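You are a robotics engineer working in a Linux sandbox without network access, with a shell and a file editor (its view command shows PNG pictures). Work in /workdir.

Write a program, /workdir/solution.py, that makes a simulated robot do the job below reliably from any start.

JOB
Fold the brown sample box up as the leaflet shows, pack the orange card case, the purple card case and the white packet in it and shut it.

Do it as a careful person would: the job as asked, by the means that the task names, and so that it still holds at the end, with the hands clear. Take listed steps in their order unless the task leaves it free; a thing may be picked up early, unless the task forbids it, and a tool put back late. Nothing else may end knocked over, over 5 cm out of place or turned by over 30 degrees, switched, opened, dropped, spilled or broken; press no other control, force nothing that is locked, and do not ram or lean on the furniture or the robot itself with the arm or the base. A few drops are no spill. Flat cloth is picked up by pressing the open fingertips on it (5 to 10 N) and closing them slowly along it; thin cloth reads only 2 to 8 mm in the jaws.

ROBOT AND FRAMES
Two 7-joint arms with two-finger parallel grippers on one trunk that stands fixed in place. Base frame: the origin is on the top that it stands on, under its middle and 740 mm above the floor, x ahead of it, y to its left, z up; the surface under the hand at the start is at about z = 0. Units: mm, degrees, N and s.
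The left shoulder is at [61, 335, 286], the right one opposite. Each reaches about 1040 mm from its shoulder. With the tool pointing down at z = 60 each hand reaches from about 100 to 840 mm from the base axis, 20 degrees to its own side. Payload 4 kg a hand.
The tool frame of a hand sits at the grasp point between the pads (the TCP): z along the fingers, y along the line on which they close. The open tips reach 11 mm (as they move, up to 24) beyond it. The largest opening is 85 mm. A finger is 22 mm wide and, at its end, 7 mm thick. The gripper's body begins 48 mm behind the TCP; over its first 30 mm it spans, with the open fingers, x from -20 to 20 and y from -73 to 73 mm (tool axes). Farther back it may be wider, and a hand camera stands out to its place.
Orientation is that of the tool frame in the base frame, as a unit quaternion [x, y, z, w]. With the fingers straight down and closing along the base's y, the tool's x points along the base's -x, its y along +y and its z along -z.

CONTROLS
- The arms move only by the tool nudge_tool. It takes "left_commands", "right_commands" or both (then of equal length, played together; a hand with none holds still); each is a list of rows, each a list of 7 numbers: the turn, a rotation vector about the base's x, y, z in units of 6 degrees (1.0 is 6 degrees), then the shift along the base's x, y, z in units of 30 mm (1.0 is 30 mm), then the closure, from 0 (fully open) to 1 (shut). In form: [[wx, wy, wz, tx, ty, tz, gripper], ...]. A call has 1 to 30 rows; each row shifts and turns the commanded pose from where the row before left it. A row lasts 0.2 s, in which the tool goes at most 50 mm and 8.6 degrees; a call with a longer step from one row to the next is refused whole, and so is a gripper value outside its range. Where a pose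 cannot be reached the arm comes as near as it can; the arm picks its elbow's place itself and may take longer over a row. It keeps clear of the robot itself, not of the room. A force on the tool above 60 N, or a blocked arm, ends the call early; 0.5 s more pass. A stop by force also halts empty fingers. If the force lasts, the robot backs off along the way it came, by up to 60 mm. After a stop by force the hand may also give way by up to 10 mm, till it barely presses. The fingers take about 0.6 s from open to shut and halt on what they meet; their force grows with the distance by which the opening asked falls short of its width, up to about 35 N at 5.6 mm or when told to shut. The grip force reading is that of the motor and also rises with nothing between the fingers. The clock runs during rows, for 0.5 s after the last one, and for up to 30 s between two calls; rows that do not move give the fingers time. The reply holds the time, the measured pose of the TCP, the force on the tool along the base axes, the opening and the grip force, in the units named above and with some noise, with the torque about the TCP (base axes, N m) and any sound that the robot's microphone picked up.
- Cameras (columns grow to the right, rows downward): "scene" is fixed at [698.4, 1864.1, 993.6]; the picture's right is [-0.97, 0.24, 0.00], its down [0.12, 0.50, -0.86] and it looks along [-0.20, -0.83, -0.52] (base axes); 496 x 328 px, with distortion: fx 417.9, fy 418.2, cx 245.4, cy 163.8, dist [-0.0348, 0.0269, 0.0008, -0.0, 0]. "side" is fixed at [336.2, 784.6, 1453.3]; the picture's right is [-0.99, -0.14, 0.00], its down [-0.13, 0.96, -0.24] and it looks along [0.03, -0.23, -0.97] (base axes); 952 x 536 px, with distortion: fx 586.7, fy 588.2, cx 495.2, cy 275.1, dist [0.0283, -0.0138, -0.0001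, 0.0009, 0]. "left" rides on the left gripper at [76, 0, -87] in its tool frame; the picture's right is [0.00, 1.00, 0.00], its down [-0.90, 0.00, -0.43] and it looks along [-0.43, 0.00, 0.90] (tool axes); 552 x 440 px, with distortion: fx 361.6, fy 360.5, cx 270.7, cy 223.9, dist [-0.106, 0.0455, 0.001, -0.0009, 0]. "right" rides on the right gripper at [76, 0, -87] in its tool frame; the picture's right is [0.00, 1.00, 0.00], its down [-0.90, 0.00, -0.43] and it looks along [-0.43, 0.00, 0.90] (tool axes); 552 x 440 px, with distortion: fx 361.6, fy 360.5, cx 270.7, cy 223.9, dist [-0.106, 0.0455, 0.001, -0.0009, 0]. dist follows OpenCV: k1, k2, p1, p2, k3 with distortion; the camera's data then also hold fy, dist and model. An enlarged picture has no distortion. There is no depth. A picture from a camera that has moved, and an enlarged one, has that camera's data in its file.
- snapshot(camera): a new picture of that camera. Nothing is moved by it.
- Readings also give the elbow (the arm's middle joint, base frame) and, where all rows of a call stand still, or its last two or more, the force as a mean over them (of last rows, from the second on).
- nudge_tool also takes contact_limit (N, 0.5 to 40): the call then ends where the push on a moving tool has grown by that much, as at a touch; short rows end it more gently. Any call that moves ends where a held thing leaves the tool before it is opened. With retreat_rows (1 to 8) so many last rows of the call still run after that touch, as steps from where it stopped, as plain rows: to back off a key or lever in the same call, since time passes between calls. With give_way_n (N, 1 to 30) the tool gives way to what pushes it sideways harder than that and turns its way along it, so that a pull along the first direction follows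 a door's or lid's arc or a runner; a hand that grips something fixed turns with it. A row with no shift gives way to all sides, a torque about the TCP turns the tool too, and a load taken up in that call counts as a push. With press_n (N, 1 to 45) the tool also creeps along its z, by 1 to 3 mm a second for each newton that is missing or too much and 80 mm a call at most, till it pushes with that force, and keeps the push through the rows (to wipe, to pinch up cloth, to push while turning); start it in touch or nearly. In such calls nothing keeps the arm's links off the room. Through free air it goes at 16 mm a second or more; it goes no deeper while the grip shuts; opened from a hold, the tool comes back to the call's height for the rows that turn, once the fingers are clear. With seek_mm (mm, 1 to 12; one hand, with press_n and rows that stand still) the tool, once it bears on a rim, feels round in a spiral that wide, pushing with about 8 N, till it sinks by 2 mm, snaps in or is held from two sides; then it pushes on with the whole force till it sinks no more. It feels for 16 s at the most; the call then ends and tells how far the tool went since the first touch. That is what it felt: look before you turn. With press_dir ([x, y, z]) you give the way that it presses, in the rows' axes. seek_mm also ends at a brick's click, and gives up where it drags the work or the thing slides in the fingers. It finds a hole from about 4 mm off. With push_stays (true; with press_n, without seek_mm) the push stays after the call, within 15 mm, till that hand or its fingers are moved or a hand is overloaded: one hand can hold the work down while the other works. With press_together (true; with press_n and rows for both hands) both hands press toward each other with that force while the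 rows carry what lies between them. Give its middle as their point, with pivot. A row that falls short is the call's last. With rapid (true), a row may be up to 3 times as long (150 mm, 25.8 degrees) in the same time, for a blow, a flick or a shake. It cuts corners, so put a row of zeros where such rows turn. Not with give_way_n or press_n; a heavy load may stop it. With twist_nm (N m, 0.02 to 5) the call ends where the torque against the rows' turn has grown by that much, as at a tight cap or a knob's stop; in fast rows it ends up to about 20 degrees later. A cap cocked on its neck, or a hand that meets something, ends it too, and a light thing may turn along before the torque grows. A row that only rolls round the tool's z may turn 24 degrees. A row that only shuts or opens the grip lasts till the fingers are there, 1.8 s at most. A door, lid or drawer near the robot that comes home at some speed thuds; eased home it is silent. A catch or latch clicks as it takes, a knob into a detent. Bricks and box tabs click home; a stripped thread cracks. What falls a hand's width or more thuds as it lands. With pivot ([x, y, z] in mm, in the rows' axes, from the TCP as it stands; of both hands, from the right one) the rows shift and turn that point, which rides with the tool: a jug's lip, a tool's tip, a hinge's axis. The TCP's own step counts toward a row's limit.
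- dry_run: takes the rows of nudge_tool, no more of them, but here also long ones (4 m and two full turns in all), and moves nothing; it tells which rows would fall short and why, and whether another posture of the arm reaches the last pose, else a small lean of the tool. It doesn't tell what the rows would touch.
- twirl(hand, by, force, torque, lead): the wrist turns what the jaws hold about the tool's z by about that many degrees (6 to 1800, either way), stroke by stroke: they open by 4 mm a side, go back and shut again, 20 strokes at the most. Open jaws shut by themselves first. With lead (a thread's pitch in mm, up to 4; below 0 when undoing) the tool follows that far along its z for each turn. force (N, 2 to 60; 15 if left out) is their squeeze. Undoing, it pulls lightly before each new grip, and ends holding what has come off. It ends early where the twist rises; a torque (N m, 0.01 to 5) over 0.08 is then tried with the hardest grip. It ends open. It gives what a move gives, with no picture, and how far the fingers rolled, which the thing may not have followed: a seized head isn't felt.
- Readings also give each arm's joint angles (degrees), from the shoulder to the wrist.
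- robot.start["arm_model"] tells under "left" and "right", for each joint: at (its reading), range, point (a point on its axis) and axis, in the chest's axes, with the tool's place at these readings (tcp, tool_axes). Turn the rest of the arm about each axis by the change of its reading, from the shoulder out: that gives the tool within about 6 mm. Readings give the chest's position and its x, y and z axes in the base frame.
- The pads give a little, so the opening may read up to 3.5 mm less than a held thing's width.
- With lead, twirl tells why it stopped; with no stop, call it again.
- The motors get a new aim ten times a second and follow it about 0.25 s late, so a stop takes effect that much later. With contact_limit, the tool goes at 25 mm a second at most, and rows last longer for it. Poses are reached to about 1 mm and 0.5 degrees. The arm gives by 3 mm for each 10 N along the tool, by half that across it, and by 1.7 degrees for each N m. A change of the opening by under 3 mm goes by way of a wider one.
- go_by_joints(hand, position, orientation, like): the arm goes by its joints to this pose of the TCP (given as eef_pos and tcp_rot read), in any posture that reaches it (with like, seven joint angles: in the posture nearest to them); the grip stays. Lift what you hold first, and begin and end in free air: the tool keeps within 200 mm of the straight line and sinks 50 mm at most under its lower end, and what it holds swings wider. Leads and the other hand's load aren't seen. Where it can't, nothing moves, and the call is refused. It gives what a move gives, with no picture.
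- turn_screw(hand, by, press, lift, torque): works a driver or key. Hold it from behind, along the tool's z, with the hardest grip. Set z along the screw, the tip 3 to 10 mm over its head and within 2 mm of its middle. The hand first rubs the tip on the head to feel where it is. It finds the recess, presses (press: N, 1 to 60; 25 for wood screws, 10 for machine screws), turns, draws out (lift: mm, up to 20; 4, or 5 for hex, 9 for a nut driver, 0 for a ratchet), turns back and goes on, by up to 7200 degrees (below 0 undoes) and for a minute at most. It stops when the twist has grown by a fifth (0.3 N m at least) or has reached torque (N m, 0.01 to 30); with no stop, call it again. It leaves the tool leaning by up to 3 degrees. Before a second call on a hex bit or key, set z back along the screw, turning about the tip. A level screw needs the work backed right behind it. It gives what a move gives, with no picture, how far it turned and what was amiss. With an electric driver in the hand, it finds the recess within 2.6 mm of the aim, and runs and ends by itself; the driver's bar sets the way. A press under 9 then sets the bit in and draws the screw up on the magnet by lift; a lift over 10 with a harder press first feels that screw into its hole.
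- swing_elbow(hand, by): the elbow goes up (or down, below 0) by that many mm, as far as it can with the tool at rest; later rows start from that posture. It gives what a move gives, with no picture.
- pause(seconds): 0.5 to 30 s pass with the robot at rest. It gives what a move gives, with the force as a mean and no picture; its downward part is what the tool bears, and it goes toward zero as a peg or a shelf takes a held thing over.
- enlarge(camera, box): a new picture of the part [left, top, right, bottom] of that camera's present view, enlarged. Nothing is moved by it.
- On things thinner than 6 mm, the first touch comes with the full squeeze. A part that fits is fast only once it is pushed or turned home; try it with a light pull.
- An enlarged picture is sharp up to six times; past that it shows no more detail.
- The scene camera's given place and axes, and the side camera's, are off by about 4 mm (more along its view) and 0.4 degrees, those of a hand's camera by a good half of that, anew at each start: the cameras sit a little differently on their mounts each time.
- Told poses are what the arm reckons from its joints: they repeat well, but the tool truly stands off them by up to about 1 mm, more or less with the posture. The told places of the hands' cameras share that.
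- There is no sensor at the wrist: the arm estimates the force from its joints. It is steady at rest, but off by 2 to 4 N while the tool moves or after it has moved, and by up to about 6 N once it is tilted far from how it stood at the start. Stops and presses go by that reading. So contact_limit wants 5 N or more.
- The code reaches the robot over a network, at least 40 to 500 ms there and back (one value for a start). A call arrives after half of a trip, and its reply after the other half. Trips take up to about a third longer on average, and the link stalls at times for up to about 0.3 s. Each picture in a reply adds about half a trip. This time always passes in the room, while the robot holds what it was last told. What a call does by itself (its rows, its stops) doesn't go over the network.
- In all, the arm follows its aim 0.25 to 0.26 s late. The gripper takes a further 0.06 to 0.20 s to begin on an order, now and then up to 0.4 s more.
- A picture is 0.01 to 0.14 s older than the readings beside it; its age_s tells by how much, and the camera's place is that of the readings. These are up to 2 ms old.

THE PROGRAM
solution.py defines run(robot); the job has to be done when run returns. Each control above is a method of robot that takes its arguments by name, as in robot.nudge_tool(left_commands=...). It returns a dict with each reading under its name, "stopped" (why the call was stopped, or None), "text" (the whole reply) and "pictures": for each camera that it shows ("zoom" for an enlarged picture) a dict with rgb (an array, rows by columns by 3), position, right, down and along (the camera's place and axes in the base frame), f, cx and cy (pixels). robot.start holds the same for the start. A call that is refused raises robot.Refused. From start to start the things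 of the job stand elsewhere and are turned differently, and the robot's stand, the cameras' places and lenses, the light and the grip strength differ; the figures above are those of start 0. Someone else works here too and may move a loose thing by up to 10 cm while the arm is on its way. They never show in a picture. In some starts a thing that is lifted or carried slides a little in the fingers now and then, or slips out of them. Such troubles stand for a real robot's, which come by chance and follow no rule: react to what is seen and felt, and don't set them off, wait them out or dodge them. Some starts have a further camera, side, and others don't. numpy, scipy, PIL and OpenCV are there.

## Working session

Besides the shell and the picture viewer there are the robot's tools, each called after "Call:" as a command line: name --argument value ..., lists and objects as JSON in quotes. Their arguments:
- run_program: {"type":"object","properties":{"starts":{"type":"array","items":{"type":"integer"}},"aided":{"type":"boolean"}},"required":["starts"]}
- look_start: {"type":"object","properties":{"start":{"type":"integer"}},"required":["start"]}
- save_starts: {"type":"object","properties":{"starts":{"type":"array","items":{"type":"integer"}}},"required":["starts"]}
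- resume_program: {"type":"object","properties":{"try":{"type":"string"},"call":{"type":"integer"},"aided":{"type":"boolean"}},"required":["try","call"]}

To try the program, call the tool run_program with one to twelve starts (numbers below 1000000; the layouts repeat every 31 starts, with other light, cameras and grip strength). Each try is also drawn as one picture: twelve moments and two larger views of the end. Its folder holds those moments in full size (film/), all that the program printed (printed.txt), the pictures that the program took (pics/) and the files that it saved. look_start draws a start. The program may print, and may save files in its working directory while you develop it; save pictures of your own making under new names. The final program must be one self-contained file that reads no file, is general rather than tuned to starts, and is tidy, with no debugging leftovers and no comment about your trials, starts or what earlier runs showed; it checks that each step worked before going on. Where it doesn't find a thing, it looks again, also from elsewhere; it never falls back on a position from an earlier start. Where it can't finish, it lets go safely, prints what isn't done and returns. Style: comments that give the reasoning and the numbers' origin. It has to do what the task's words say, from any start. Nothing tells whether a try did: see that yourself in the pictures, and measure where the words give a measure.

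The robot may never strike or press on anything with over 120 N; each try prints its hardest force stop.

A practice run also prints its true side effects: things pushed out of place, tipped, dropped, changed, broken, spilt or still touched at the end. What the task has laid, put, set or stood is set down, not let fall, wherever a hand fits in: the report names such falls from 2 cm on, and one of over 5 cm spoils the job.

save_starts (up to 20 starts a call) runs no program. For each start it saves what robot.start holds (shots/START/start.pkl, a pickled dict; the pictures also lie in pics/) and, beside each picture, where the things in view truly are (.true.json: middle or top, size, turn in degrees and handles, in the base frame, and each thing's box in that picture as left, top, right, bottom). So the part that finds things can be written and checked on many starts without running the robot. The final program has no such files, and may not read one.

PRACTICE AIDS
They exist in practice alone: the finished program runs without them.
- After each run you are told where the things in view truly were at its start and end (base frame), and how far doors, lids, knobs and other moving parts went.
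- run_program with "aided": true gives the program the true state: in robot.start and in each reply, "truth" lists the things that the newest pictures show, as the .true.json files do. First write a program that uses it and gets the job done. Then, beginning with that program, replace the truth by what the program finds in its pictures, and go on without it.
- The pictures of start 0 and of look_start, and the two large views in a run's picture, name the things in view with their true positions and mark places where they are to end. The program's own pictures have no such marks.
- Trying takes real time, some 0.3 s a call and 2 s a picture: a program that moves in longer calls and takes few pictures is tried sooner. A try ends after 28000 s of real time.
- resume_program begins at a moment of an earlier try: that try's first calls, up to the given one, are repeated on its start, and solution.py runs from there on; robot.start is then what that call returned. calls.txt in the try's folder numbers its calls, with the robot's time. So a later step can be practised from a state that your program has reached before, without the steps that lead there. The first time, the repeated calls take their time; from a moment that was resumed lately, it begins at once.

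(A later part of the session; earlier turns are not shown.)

View /workdir/tmp/m.png

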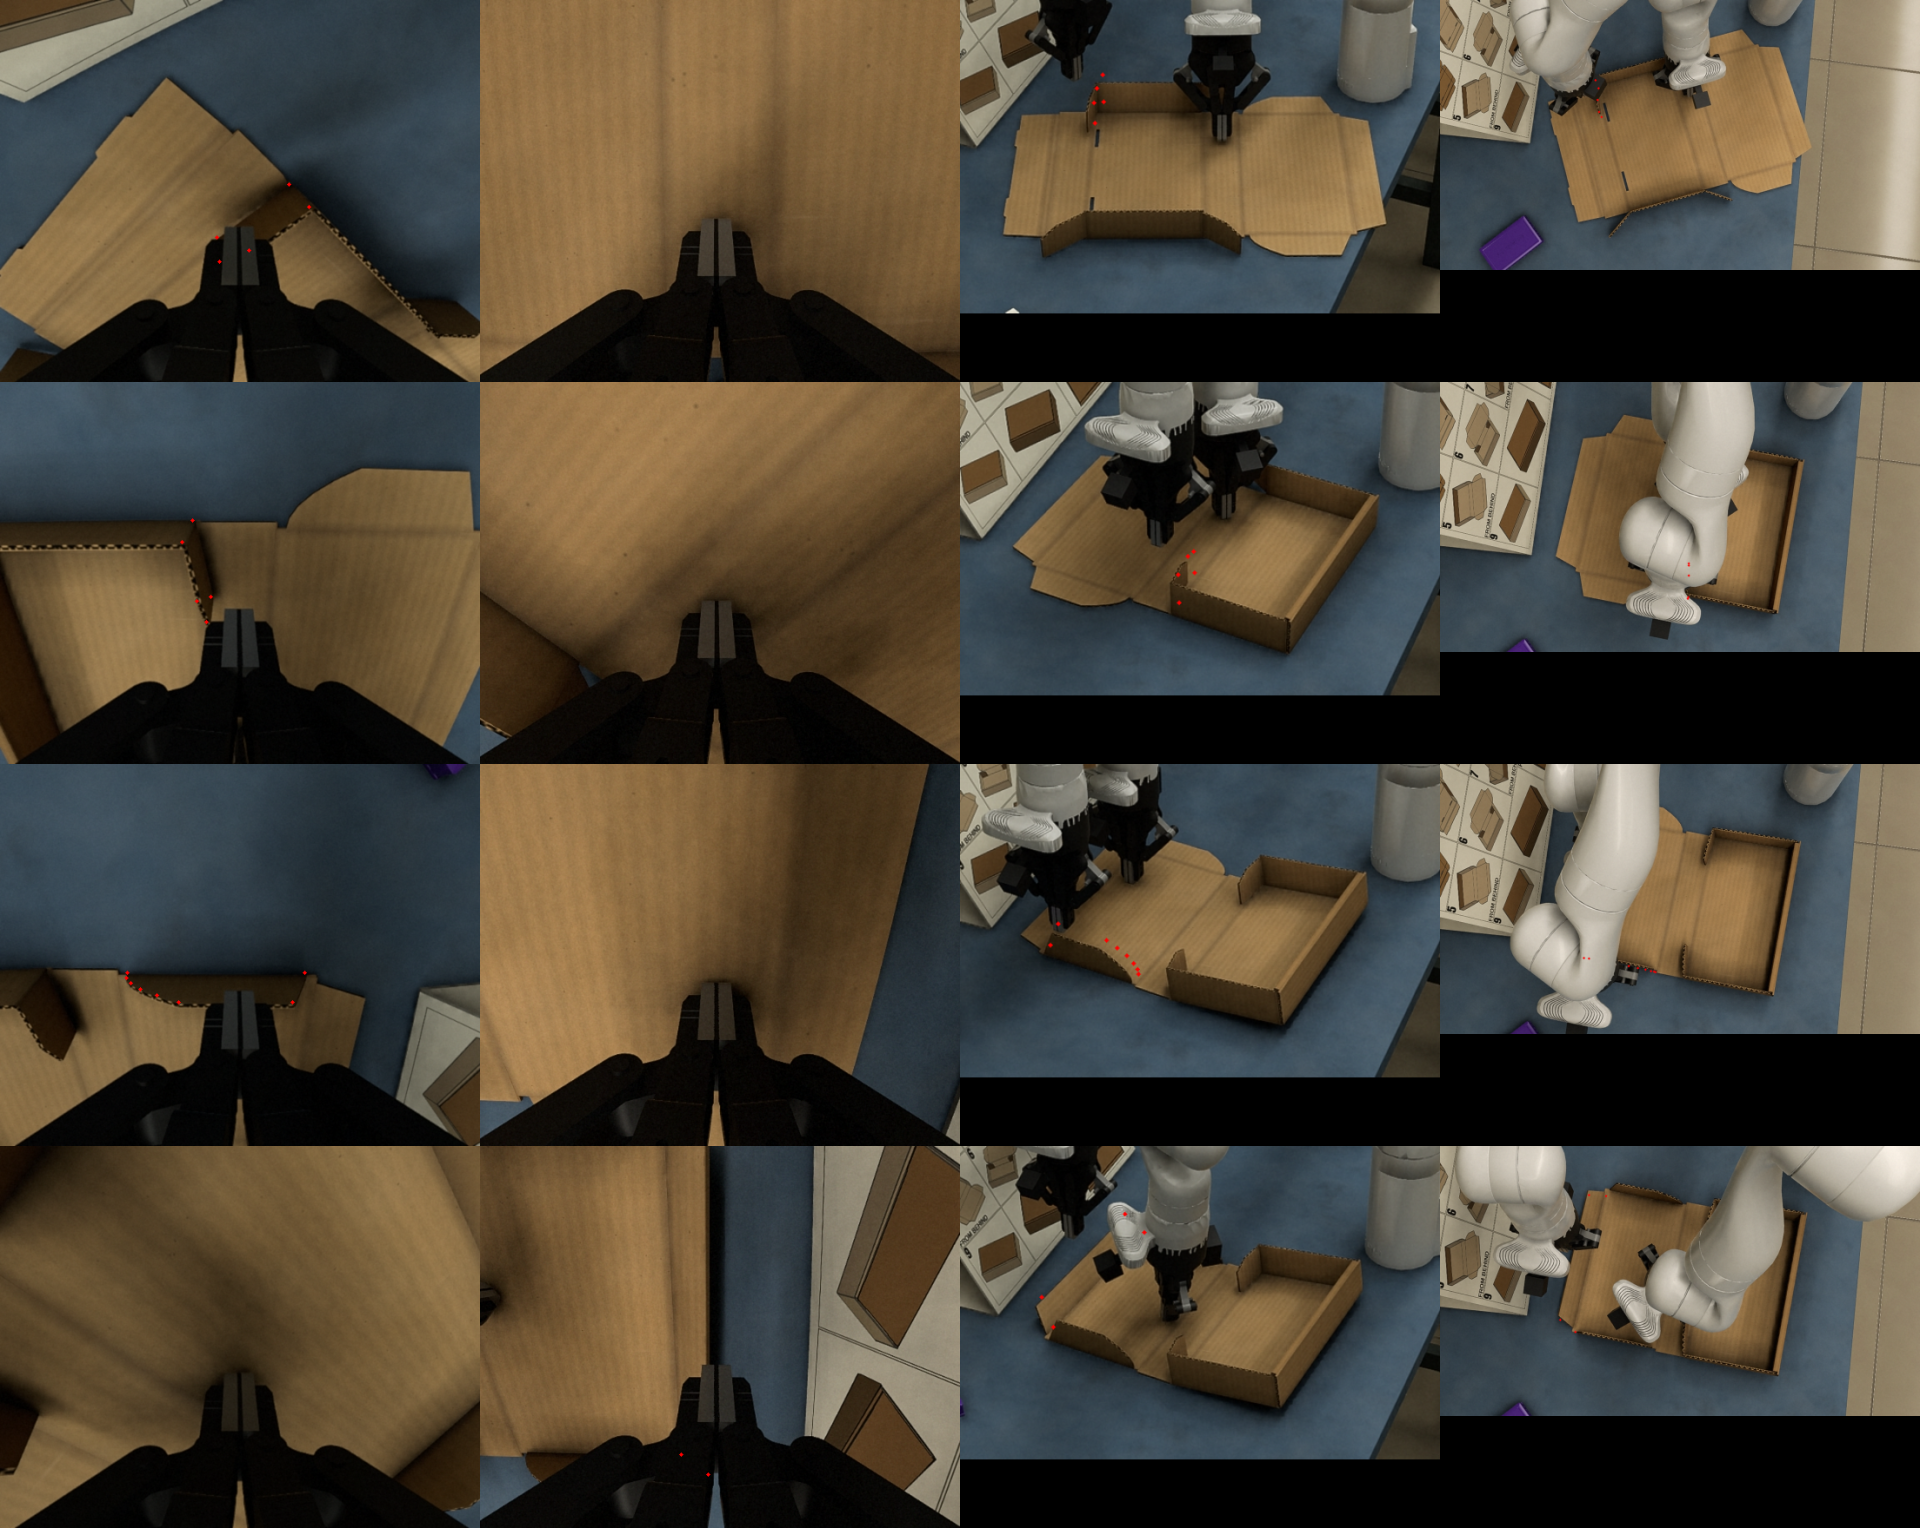

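```bash
cd /workdir; cat tmp/sim1.txt | tail -40; wc -l src/* dev/dev.py tools/*.py; cat tools/lk.py
```

```text
1/1 ok t720 looks 76 cpu 19 slides 5 parks 6
0/1 ok t648 looks 67 cpu 24 slides 5 parks 3
3/1 ok t587 looks 58 cpu 21 slides 2 parks 2
2/1 ok t703 looks 73 cpu 34 slides 5 parks 5
5/1 ok t596 looks 56 cpu 10 slides 1 parks 2
4/1 ok t578 looks 58 cpu 23 slides 2 parks 2
7/1 ok t641 looks 63 cpu 18 slides 3 parks 3
6/1 ok t636 looks 62 cpu 24 slides 4 parks 2
8/1 ok t555 looks 58 cpu 13 slides 1 parks 3
9/1 ok t580 looks 58 cpu 26 slides 2 parks 2
10/1 ok t573 looks 55 cpu 27 slides 2 parks 1
11/1 ok t583 looks 58 cpu 28 slides 2 parks 2
    93 src/a_geometry.py
   126 src/b_box.py
   160 src/c_arm.py
   216 src/d_hands.py
   171 src/e_plan.py
   316 src/f_strokes.py
   264 src/f_tmove.py
   343 src/g_work.py
    73 src/h_view.py
    87 src/i_room.py
   143 dev/dev.py
    17 tools/cam.py
    29 tools/geom.py
    28 tools/lk.py
    14 tools/mont.py
    23 tools/off.py
    69 tools/sim.py
     3 tools/sub.py
    13 tools/survey.py
  2188 total
import sys,os; sys.path.insert(0,'/workdir/tools')
os.environ['OMP_NUM_THREADS']=os.environ['OPENBLAS_NUM_THREADS']='1'
from off import *
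cv2.setNumThreads(1)
SH={'floor':'T','left side':'LS','right side':'RS','left front ear':'LFE','right front ear':'RFE','left back ear':'LBE','right back ear':'RBE','front wall':'FW','wall top':'WT','inner wall':'IW','back wall':'BW','lid':'LID','left lid wing':'LW','right lid wing':'RW','lid flap':'FL'}
def back(o):
    if isinstance(o,dict) and '__c' in o:
        x=object.__new__(globals()[o['__c']]); x.__dict__.update({k:back(v) for k,v in o.items() if k!='__c'}); return x
    if isinstance(o,dict): return {k:back(v) for k,v in o.items()}
    if isinstance(o,(list,tuple)): return type(o)(back(v) for v in o)
    return o
def mkbox(d):
    B=Box(*d['origin'][:2],d['yaw'],d['folds']); return B
def looks(run): return sorted(glob.glob(f'/workdir/runs/{run}/looks/*.pkl'))
def load(f):
    D=pickle.load(open(f,'rb'))
    for p in D['pics'].values(): p['rgb']=cv2.imdecode(p['rgb'],1)
    D['true']=mkbox(D['box']); D['tilt']=D['box'].get('tilt',0)
    if D['tilt']>=3: D['true']=D['true'].folded({'floor':D['tilt']})
    P=D['prior']; D['pbox']=mkbox(P['box']); D['pitems']=back(P['items']); D['held']=back(P['held']); D['expected']=P['expected']
    D['items']=back(D['items']); D['hands']=back(D['hands']); D['room']=back(D['room']); D['n']=int(f[-8:-4])
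    return D
def overlay(v,B,items=(),k=1,c=(255,0,0)):
    im=cv2.resize(v.rgb,None,fx=k,fy=k,interpolation=cv2.INTER_CUBIC) if k!=1 else v.rgb.copy()
    if B:
        for n in PANELS: line(im,v,B.outline(n,3),c,k=k)
    for it in items: line(im,v,it.point(np.array([(-.5,-.5,1),(.5,-.5,1),(.5,.5,1),(-.5,.5,1)])*it.size),(0,255,0),k=k)
    return im
```

```bash
cd /workdir; cat src/a_geometry.py src/b_box.py src/h_view.py
```

```text
import functools
import itertools
import math

import cv2
import numpy as np
from scipy.spatial.transform import Rotation

X, Y, Z = np.eye(3)
HANDS = ("left", "right")
OTHER = {"left": "right", "right": "left"}


class Trouble(Exception):
    """A step could not be done; the text says which."""


# ---------------------------------------------------------------- geometry

def unit(v):
    v = np.asarray(v, float)
    return v / np.maximum(np.sqrt(dot(v, v)), 1e-9)[..., None]


def dot(a, b):
    return np.einsum("...i,...i->...", a, b)


def cos(degrees):
    return np.cos(np.radians(degrees))


def sin(degrees):
    return np.sin(np.radians(degrees))


def wrap(degrees):
    return (degrees + 180) % 360 - 180


def bearing(v):
    v = np.asarray(v, float)
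    return np.degrees(np.arctan2(v[..., 1], v[..., 0]))


def level(degrees):
    """The level unit vector with this bearing."""
    degrees = np.asarray(degrees, float)
    return np.stack([cos(degrees), sin(degrees), np.zeros_like(degrees)], axis=-1)


def turn(vector):
    """The rotation matrix of a rotation vector in degrees."""
    return Rotation.from_rotvec(np.radians(vector)).as_matrix()


def turn_vector(matrix):
    return np.degrees(Rotation.from_matrix(matrix).as_rotvec())


def downward(camera, lean=(0.0, 0.0, 0.0)):
    """Tool axes with the fingers down, the camera on the side with that bearing and
    the wrist leaning over by the level vector `lean` (degrees)."""
    x = level(camera)
    z = np.broadcast_to(-Z, x.shape)
    return turn(np.cross(Z, lean)) @ np.stack([x, np.cross(z, x), z], axis=-1)



def grid(xs, ys):
    """Points on the table's plane, x along the columns."""
    x, y = np.meshgrid(xs, ys)
    return np.stack([x, y, np.zeros_like(x)], axis=-1).astype(float)


def outside(points, solid):
    """How far points lie outside a convex solid, which is rows of outward normal and offset."""
    return functools.reduce(np.maximum, (points[..., :3] @ face[:3] - face[3] for face in solid))


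class Frame:
    """The place and turn of a thing that lies level."""

    def __init__(self, x, y, yaw, z=0.0):
        self.origin = np.array([x, y, z], float)
        self.yaw = yaw
        self.axes = np.array([[cos(yaw), -sin(yaw), 0], [sin(yaw), cos(yaw), 0], Z])

    def point(self, local):
        return self.origin + np.asarray(local, float) @ self.axes.T

    def local(self, point):
        return (np.asarray(point, float) - self.origin) @ self.axes

# ---------------------------------------------------------------- the box

# The box's own frame: origin on the table under the middle of the floor, x along its
# width, y toward the lid. All sizes are measured on pictures of the flat blank.
CARD = 3.0                       # thickness; the creases lie in its middle
HALF_X, HALF_Y = 121.5, 71.5     # floor, to its creases
WALL = 45.0                      # height of the walls
EAR_Y = 68.0                     # where the ears hinge on the sides
TOP, INNER = 7.0, 42.0           # wall top and inner wall, without the tabs
LID_X, LID = 117.0, 133.0        # half width and depth of the lid
FLAP = 37.0                      # lid flap and lid wings
FRONT_CREASE = -HALF_Y - WALL
LID_CREASE = HALF_Y + WALL
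FLAP_CREASE = LID_CREASE + LID
SIDES = {"left": -1, "right": 1}
SLOTS = [[(s * 49, -66.8), (s * 85.6, -66.8), (s * 85.6, -62.3), (s * 49, -62.3)] for s in (-1, 1)]


def both_halves(half):
    return half + [(-x, y) for x, y in reversed(half)]


def make_panels():
    """name: (panel it hangs on, point of the crease, direction away from the crease, outline)"""
    panels = {
        "floor": (None, (0, HALF_Y), -Y, both_halves([(122.5, -71.5), (122.5, 71.5)])),
        "front wall": ("floor", (0, -HALF_Y), -Y, both_halves([(122.5, -71.5), (122.5, -117)])),
        "wall top": ("front wall", (0, FRONT_CREASE), -Y, both_halves([(118.7, -116.5), (118.3, -123.5)])),
        "inner wall": ("wall top", (0, FRONT_CREASE - TOP), -Y, both_halves(
            [(118.3, -123.5), (116, -166), (84.6, -166), (82.7, -169), (52, -169), (49.6, -166)])),
        "back wall": ("floor", (0, HALF_Y), Y, both_halves([(122, 71.5), (122, 117.5)])),
        "lid": ("back wall", (0, LID_CREASE), Y, both_halves([(117.6, 116.5), (117.6, 250.5)])),
        "lid flap": ("lid", (0, FLAP_CREASE), Y, both_halves([(112, 249.5), (100.5, 286.7)])),
    }
    for side, s in SIDES.items():
        def mirrored(outline):
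            return [(s * x, y) for x, y in outline]
        panels[side + " side"] = ("floor", (s * HALF_X, 0), s * X, mirrored(
            [(121.5, -68.8), (166.5, -68.8), (166.5, 68.8), (121.5, 68.8)]))
        panels[side + " front ear"] = (side + " side", (0, -EAR_Y), -Y, mirrored(
            [(124.8, -68), (164.7, -68), (164.7, -107), (155, -126.3), (124.8, -126.3)]))
        panels[side + " back ear"] = (side + " side", (0, EAR_Y), Y, mirrored(
            [(124.8, 68), (164.7, 68), (164.7, 101.2), (154.8, 121), (124.8, 121)]))
        panels[side + " lid wing"] = ("lid", (s * LID_X, 0), s * X, mirrored(
            [(117, 123.6), (124.8, 125.1), (132.1, 130), (139.7, 138.4), (147.1, 150.3),
             (154.2, 164.3), (154.2, 229), (117, 243.5)]))
    return panels


PANELS = make_panels()


class Box(Frame):
    """Where the box lies and how far each crease is folded (degrees from flat)."""

    def __init__(self, x, y, yaw, folds=None):
        super().__init__(x, y, yaw)
        self.folds = {**dict.fromkeys(PANELS, 0.0), **(folds or {})}

    def at(self, x, y, yaw):
        return Box(x, y, yaw, self.folds)

    def folded(self, folds):
        return Box(*self.origin[:2], self.yaw, {**self.folds, **folds})

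    def lid_down(self):
        """The box with its lid pinned to the table: the back wall's crease then tips the tray up."""
        bend = self.folds["back wall"] + self.folds["lid"]
        return self.folded({"floor": bend, "back wall": bend, "lid": 0.0})

    def placing(self, name):
        """Rotation and shift that take a panel from the flat blank to its place."""
        parent, crease, away, _ = PANELS[name]
        axes, origin = self.placing(parent) if parent else (self.axes, self.origin)
        fold = turn(self.folds[name] * np.cross(away, Z))
        hinge = np.array([*crease, CARD / 2])
        return axes @ fold, origin + axes @ (hinge - fold @ hinge)

    def on_panel(self, name, flat, depth=CARD / 2):
        """Where points of the flat blank now are; depth 0 is the box's outer face."""
        axes, origin = self.placing(name)
        flat = np.asarray(flat, float)
        return origin + np.concatenate([flat, np.full((*flat.shape[:-1], 1), depth)], axis=-1) @ axes.T

    def outline(self, name, depth=CARD / 2):
        return self.on_panel(name, PANELS[name][3], depth)

    def cloud(self):
        """Points all over the card, to keep the hands off it."""
        return self.point(folded_points(tuple(self.folds.items())))


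@functools.lru_cache(maxsize=500)
def folded_points(folds):
    box = Box(0, 0, 0, dict(folds))
    return np.vstack([box.on_panel(name, cover(panel[3])) for name, panel in PANELS.items()])


def cover(outline, spacing=24.0):
    """Points on the rim and the face of an outline, at most `spacing` apart."""
    corners = np.array(outline, float)
    rim = [a + (b - a) * t for a, b in zip(corners, np.roll(corners, -1, axis=0))
           for t in np.linspace(0, 1, math.ceil(np.linalg.norm(b - a) / spacing), endpoint=False)]
    low, high = corners.min(0), corners.max(0)
    xs, ys = (np.linspace(a, b, math.ceil((b - a) / spacing) + 1)[1:-1] for a, b in zip(low, high))
    face = [(x, y) for x in xs for y in ys if cv2.pointPolygonTest(corners.astype(np.float32), (x, y), False) > 0]
    return np.array(rim + face)


# Width, length and height of what is packed.
SIZES = {"orange card case": (59, 99, 18), "purple card case": (59, 99, 18), "white packet": (44, 66, 20)}


class Item(Frame):
    """A thing to pack: origin under its middle, x along its width."""

    def __init__(self, name, x, y, yaw, z=0.0):
        super().__init__(x, y, yaw, z)
        self.name, self.size = name, np.array(SIZES[name], float)

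    def balls(self):
        half = (self.size - self.size[2]) / 2
        spots = grid(np.linspace(-half[0], half[0], 3), np.linspace(-half[1], half[1], 5)).reshape(-1, 3)
        return as_balls(self.point(spots + self.size[2] / 2 * Z), 0.7 * self.size[2])


# ---------------------------------------------------------------- pictures

class View:
    """A picture with its camera, the colours in it, and the part that the robot hides."""

    def __init__(self, picture, robot_balls):
        self.rgb = np.asarray(picture["rgb"])[..., :3]
        self.position = np.array(picture["position"], float)
        self.axes = np.array([picture["right"], picture["down"], picture["along"]], float)
        self.focus = np.array([picture["f"], picture.get("fy") or picture["f"]], float)
        self.centre = np.array([picture["cx"], picture["cy"]], float)
        self.lens = np.array(picture.get("dist") if picture.get("dist") is not None else np.zeros(5), float)
        self.size = np.array(self.rgb.shape[1::-1])

        # Logarithms turn light and colour cast into offsets, and the blue table gives those.
        # Relative to it, warmth is 0.45 on white, 1.0 on the card and above 1.2 on orange;
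        # green is below -0.3 on purple and near 0 on everything else but orange.
        self.smooth = cv2.GaussianBlur(self.rgb.astype(np.float32), (0, 0), 0.7)
        red, green, blue = np.moveaxis(np.log(self.smooth + 3), -1, 0)
        colours = np.stack([red - blue, green - (red + blue) / 2, (red + green + blue) / 3])
        table = (colours[0] < -0.2) & (np.abs(colours[1] - 0.02) < 0.08) & (colours[2] > 3.4)
        reference = np.median(colours[:, table], axis=1) if table.mean() > 0.01 else np.array([-0.4, 0.02, 4.4])
        self.warmth, self.green, self.light = colours - reference[:, None, None]

        self.hidden = np.zeros(self.warmth.shape, np.uint8)
        for ball in robot_balls:
            self.hide(ball)
        self.hidden = self.hidden > 0
        self.blue = (np.abs(self.warmth) < 0.2) & (np.abs(self.green) < 0.09) & (self.light > -1.0)
        self.brown = (self.warmth > 0.8) & (self.warmth < 1.55) & (np.abs(self.green - 0.06) < 0.09) & (self.light > -1.3)
        self.white = (np.abs(self.warmth - 0.47) < 0.17) & (np.abs(self.green) < 0.08) & (self.light > 0.35)

    def hide(self, ball):
        toward = ball[:3] - self.position
        distance = np.linalg.norm(toward)
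        if distance > ball[3] + 15 and toward @ self.axes[2] > 0:
            side = unit(np.cross(toward, self.axes[1]))
            ring = np.outer(cos(np.arange(0, 360, 20)), side) + np.outer(sin(np.arange(0, 360, 20)), np.cross(unit(toward), side))
            self.paint(self.hidden, ball[:3] + ring * ball[3] * distance / math.sqrt(distance ** 2 - ball[3] ** 2))

    def paint(self, canvas, outline, value=1):
        cv2.fillPoly(canvas, [np.round(self.pixels(outline) * 8).astype(np.int32)], value, shift=3)

    def pixels(self, points):
        seen = (np.asarray(points, float) - self.position) @ self.axes.T
        x, y = np.moveaxis(np.clip(seen[..., :2] / np.maximum(seen[..., 2:], 1.0), -20, 20), -1, 0)
        k1, k2, p1, p2, k3 = self.lens
        square = np.minimum(x * x + y * y, 1.5)     # the lens model holds inside the picture only
        scale = 1 + square * (k1 + square * (k2 + square * k3))
        bent = np.stack([x * scale + 2 * p1 * x * y + p2 * (square + 2 * x * x),
                         y * scale + 2 * p2 * x * y + p1 * (square + 2 * y * y)], axis=-1)
        return bent * self.focus + self.centre

    def on_level(self, pixels, height):
        """Where the rays through these pixels meet a level plane."""
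        matrix = np.array([[self.focus[0], 0, self.centre[0]], [0, self.focus[1], self.centre[1]], [0, 0, 1]])
        flat = cv2.undistortPoints(np.asarray(pixels, float).reshape(-1, 1, 2), matrix, self.lens).reshape(-1, 2)
        rays = np.column_stack([flat, np.ones(len(flat))]) @ self.axes
        return self.position + rays * ((height - self.position[2]) / np.minimum(rays[:, 2:], -1e-3))

    def sample(self, image, pixels, outside=0.0):
        """An image's values at these pixels."""
        flat = np.asarray(pixels, np.float32).reshape(-1, 2)
        padded = np.resize(flat, (len(flat) // 1000 + 1, 1000, 2))      # remap wants a modest 2-d array
        values = cv2.remap(np.asarray(image, np.float32), padded, None, cv2.INTER_LINEAR,
                           borderMode=cv2.BORDER_CONSTANT, borderValue=outside)
        return values.ravel()[:len(flat)].reshape(np.shape(pixels)[:-1])

    def evidence(self, mask, points):
        """1 where the mask covers a point's picture, -1 where not, 0 where it is not seen."""
        return self.sample((2.0 * mask - 1) * ~self.hidden, self.pixels(points))
```

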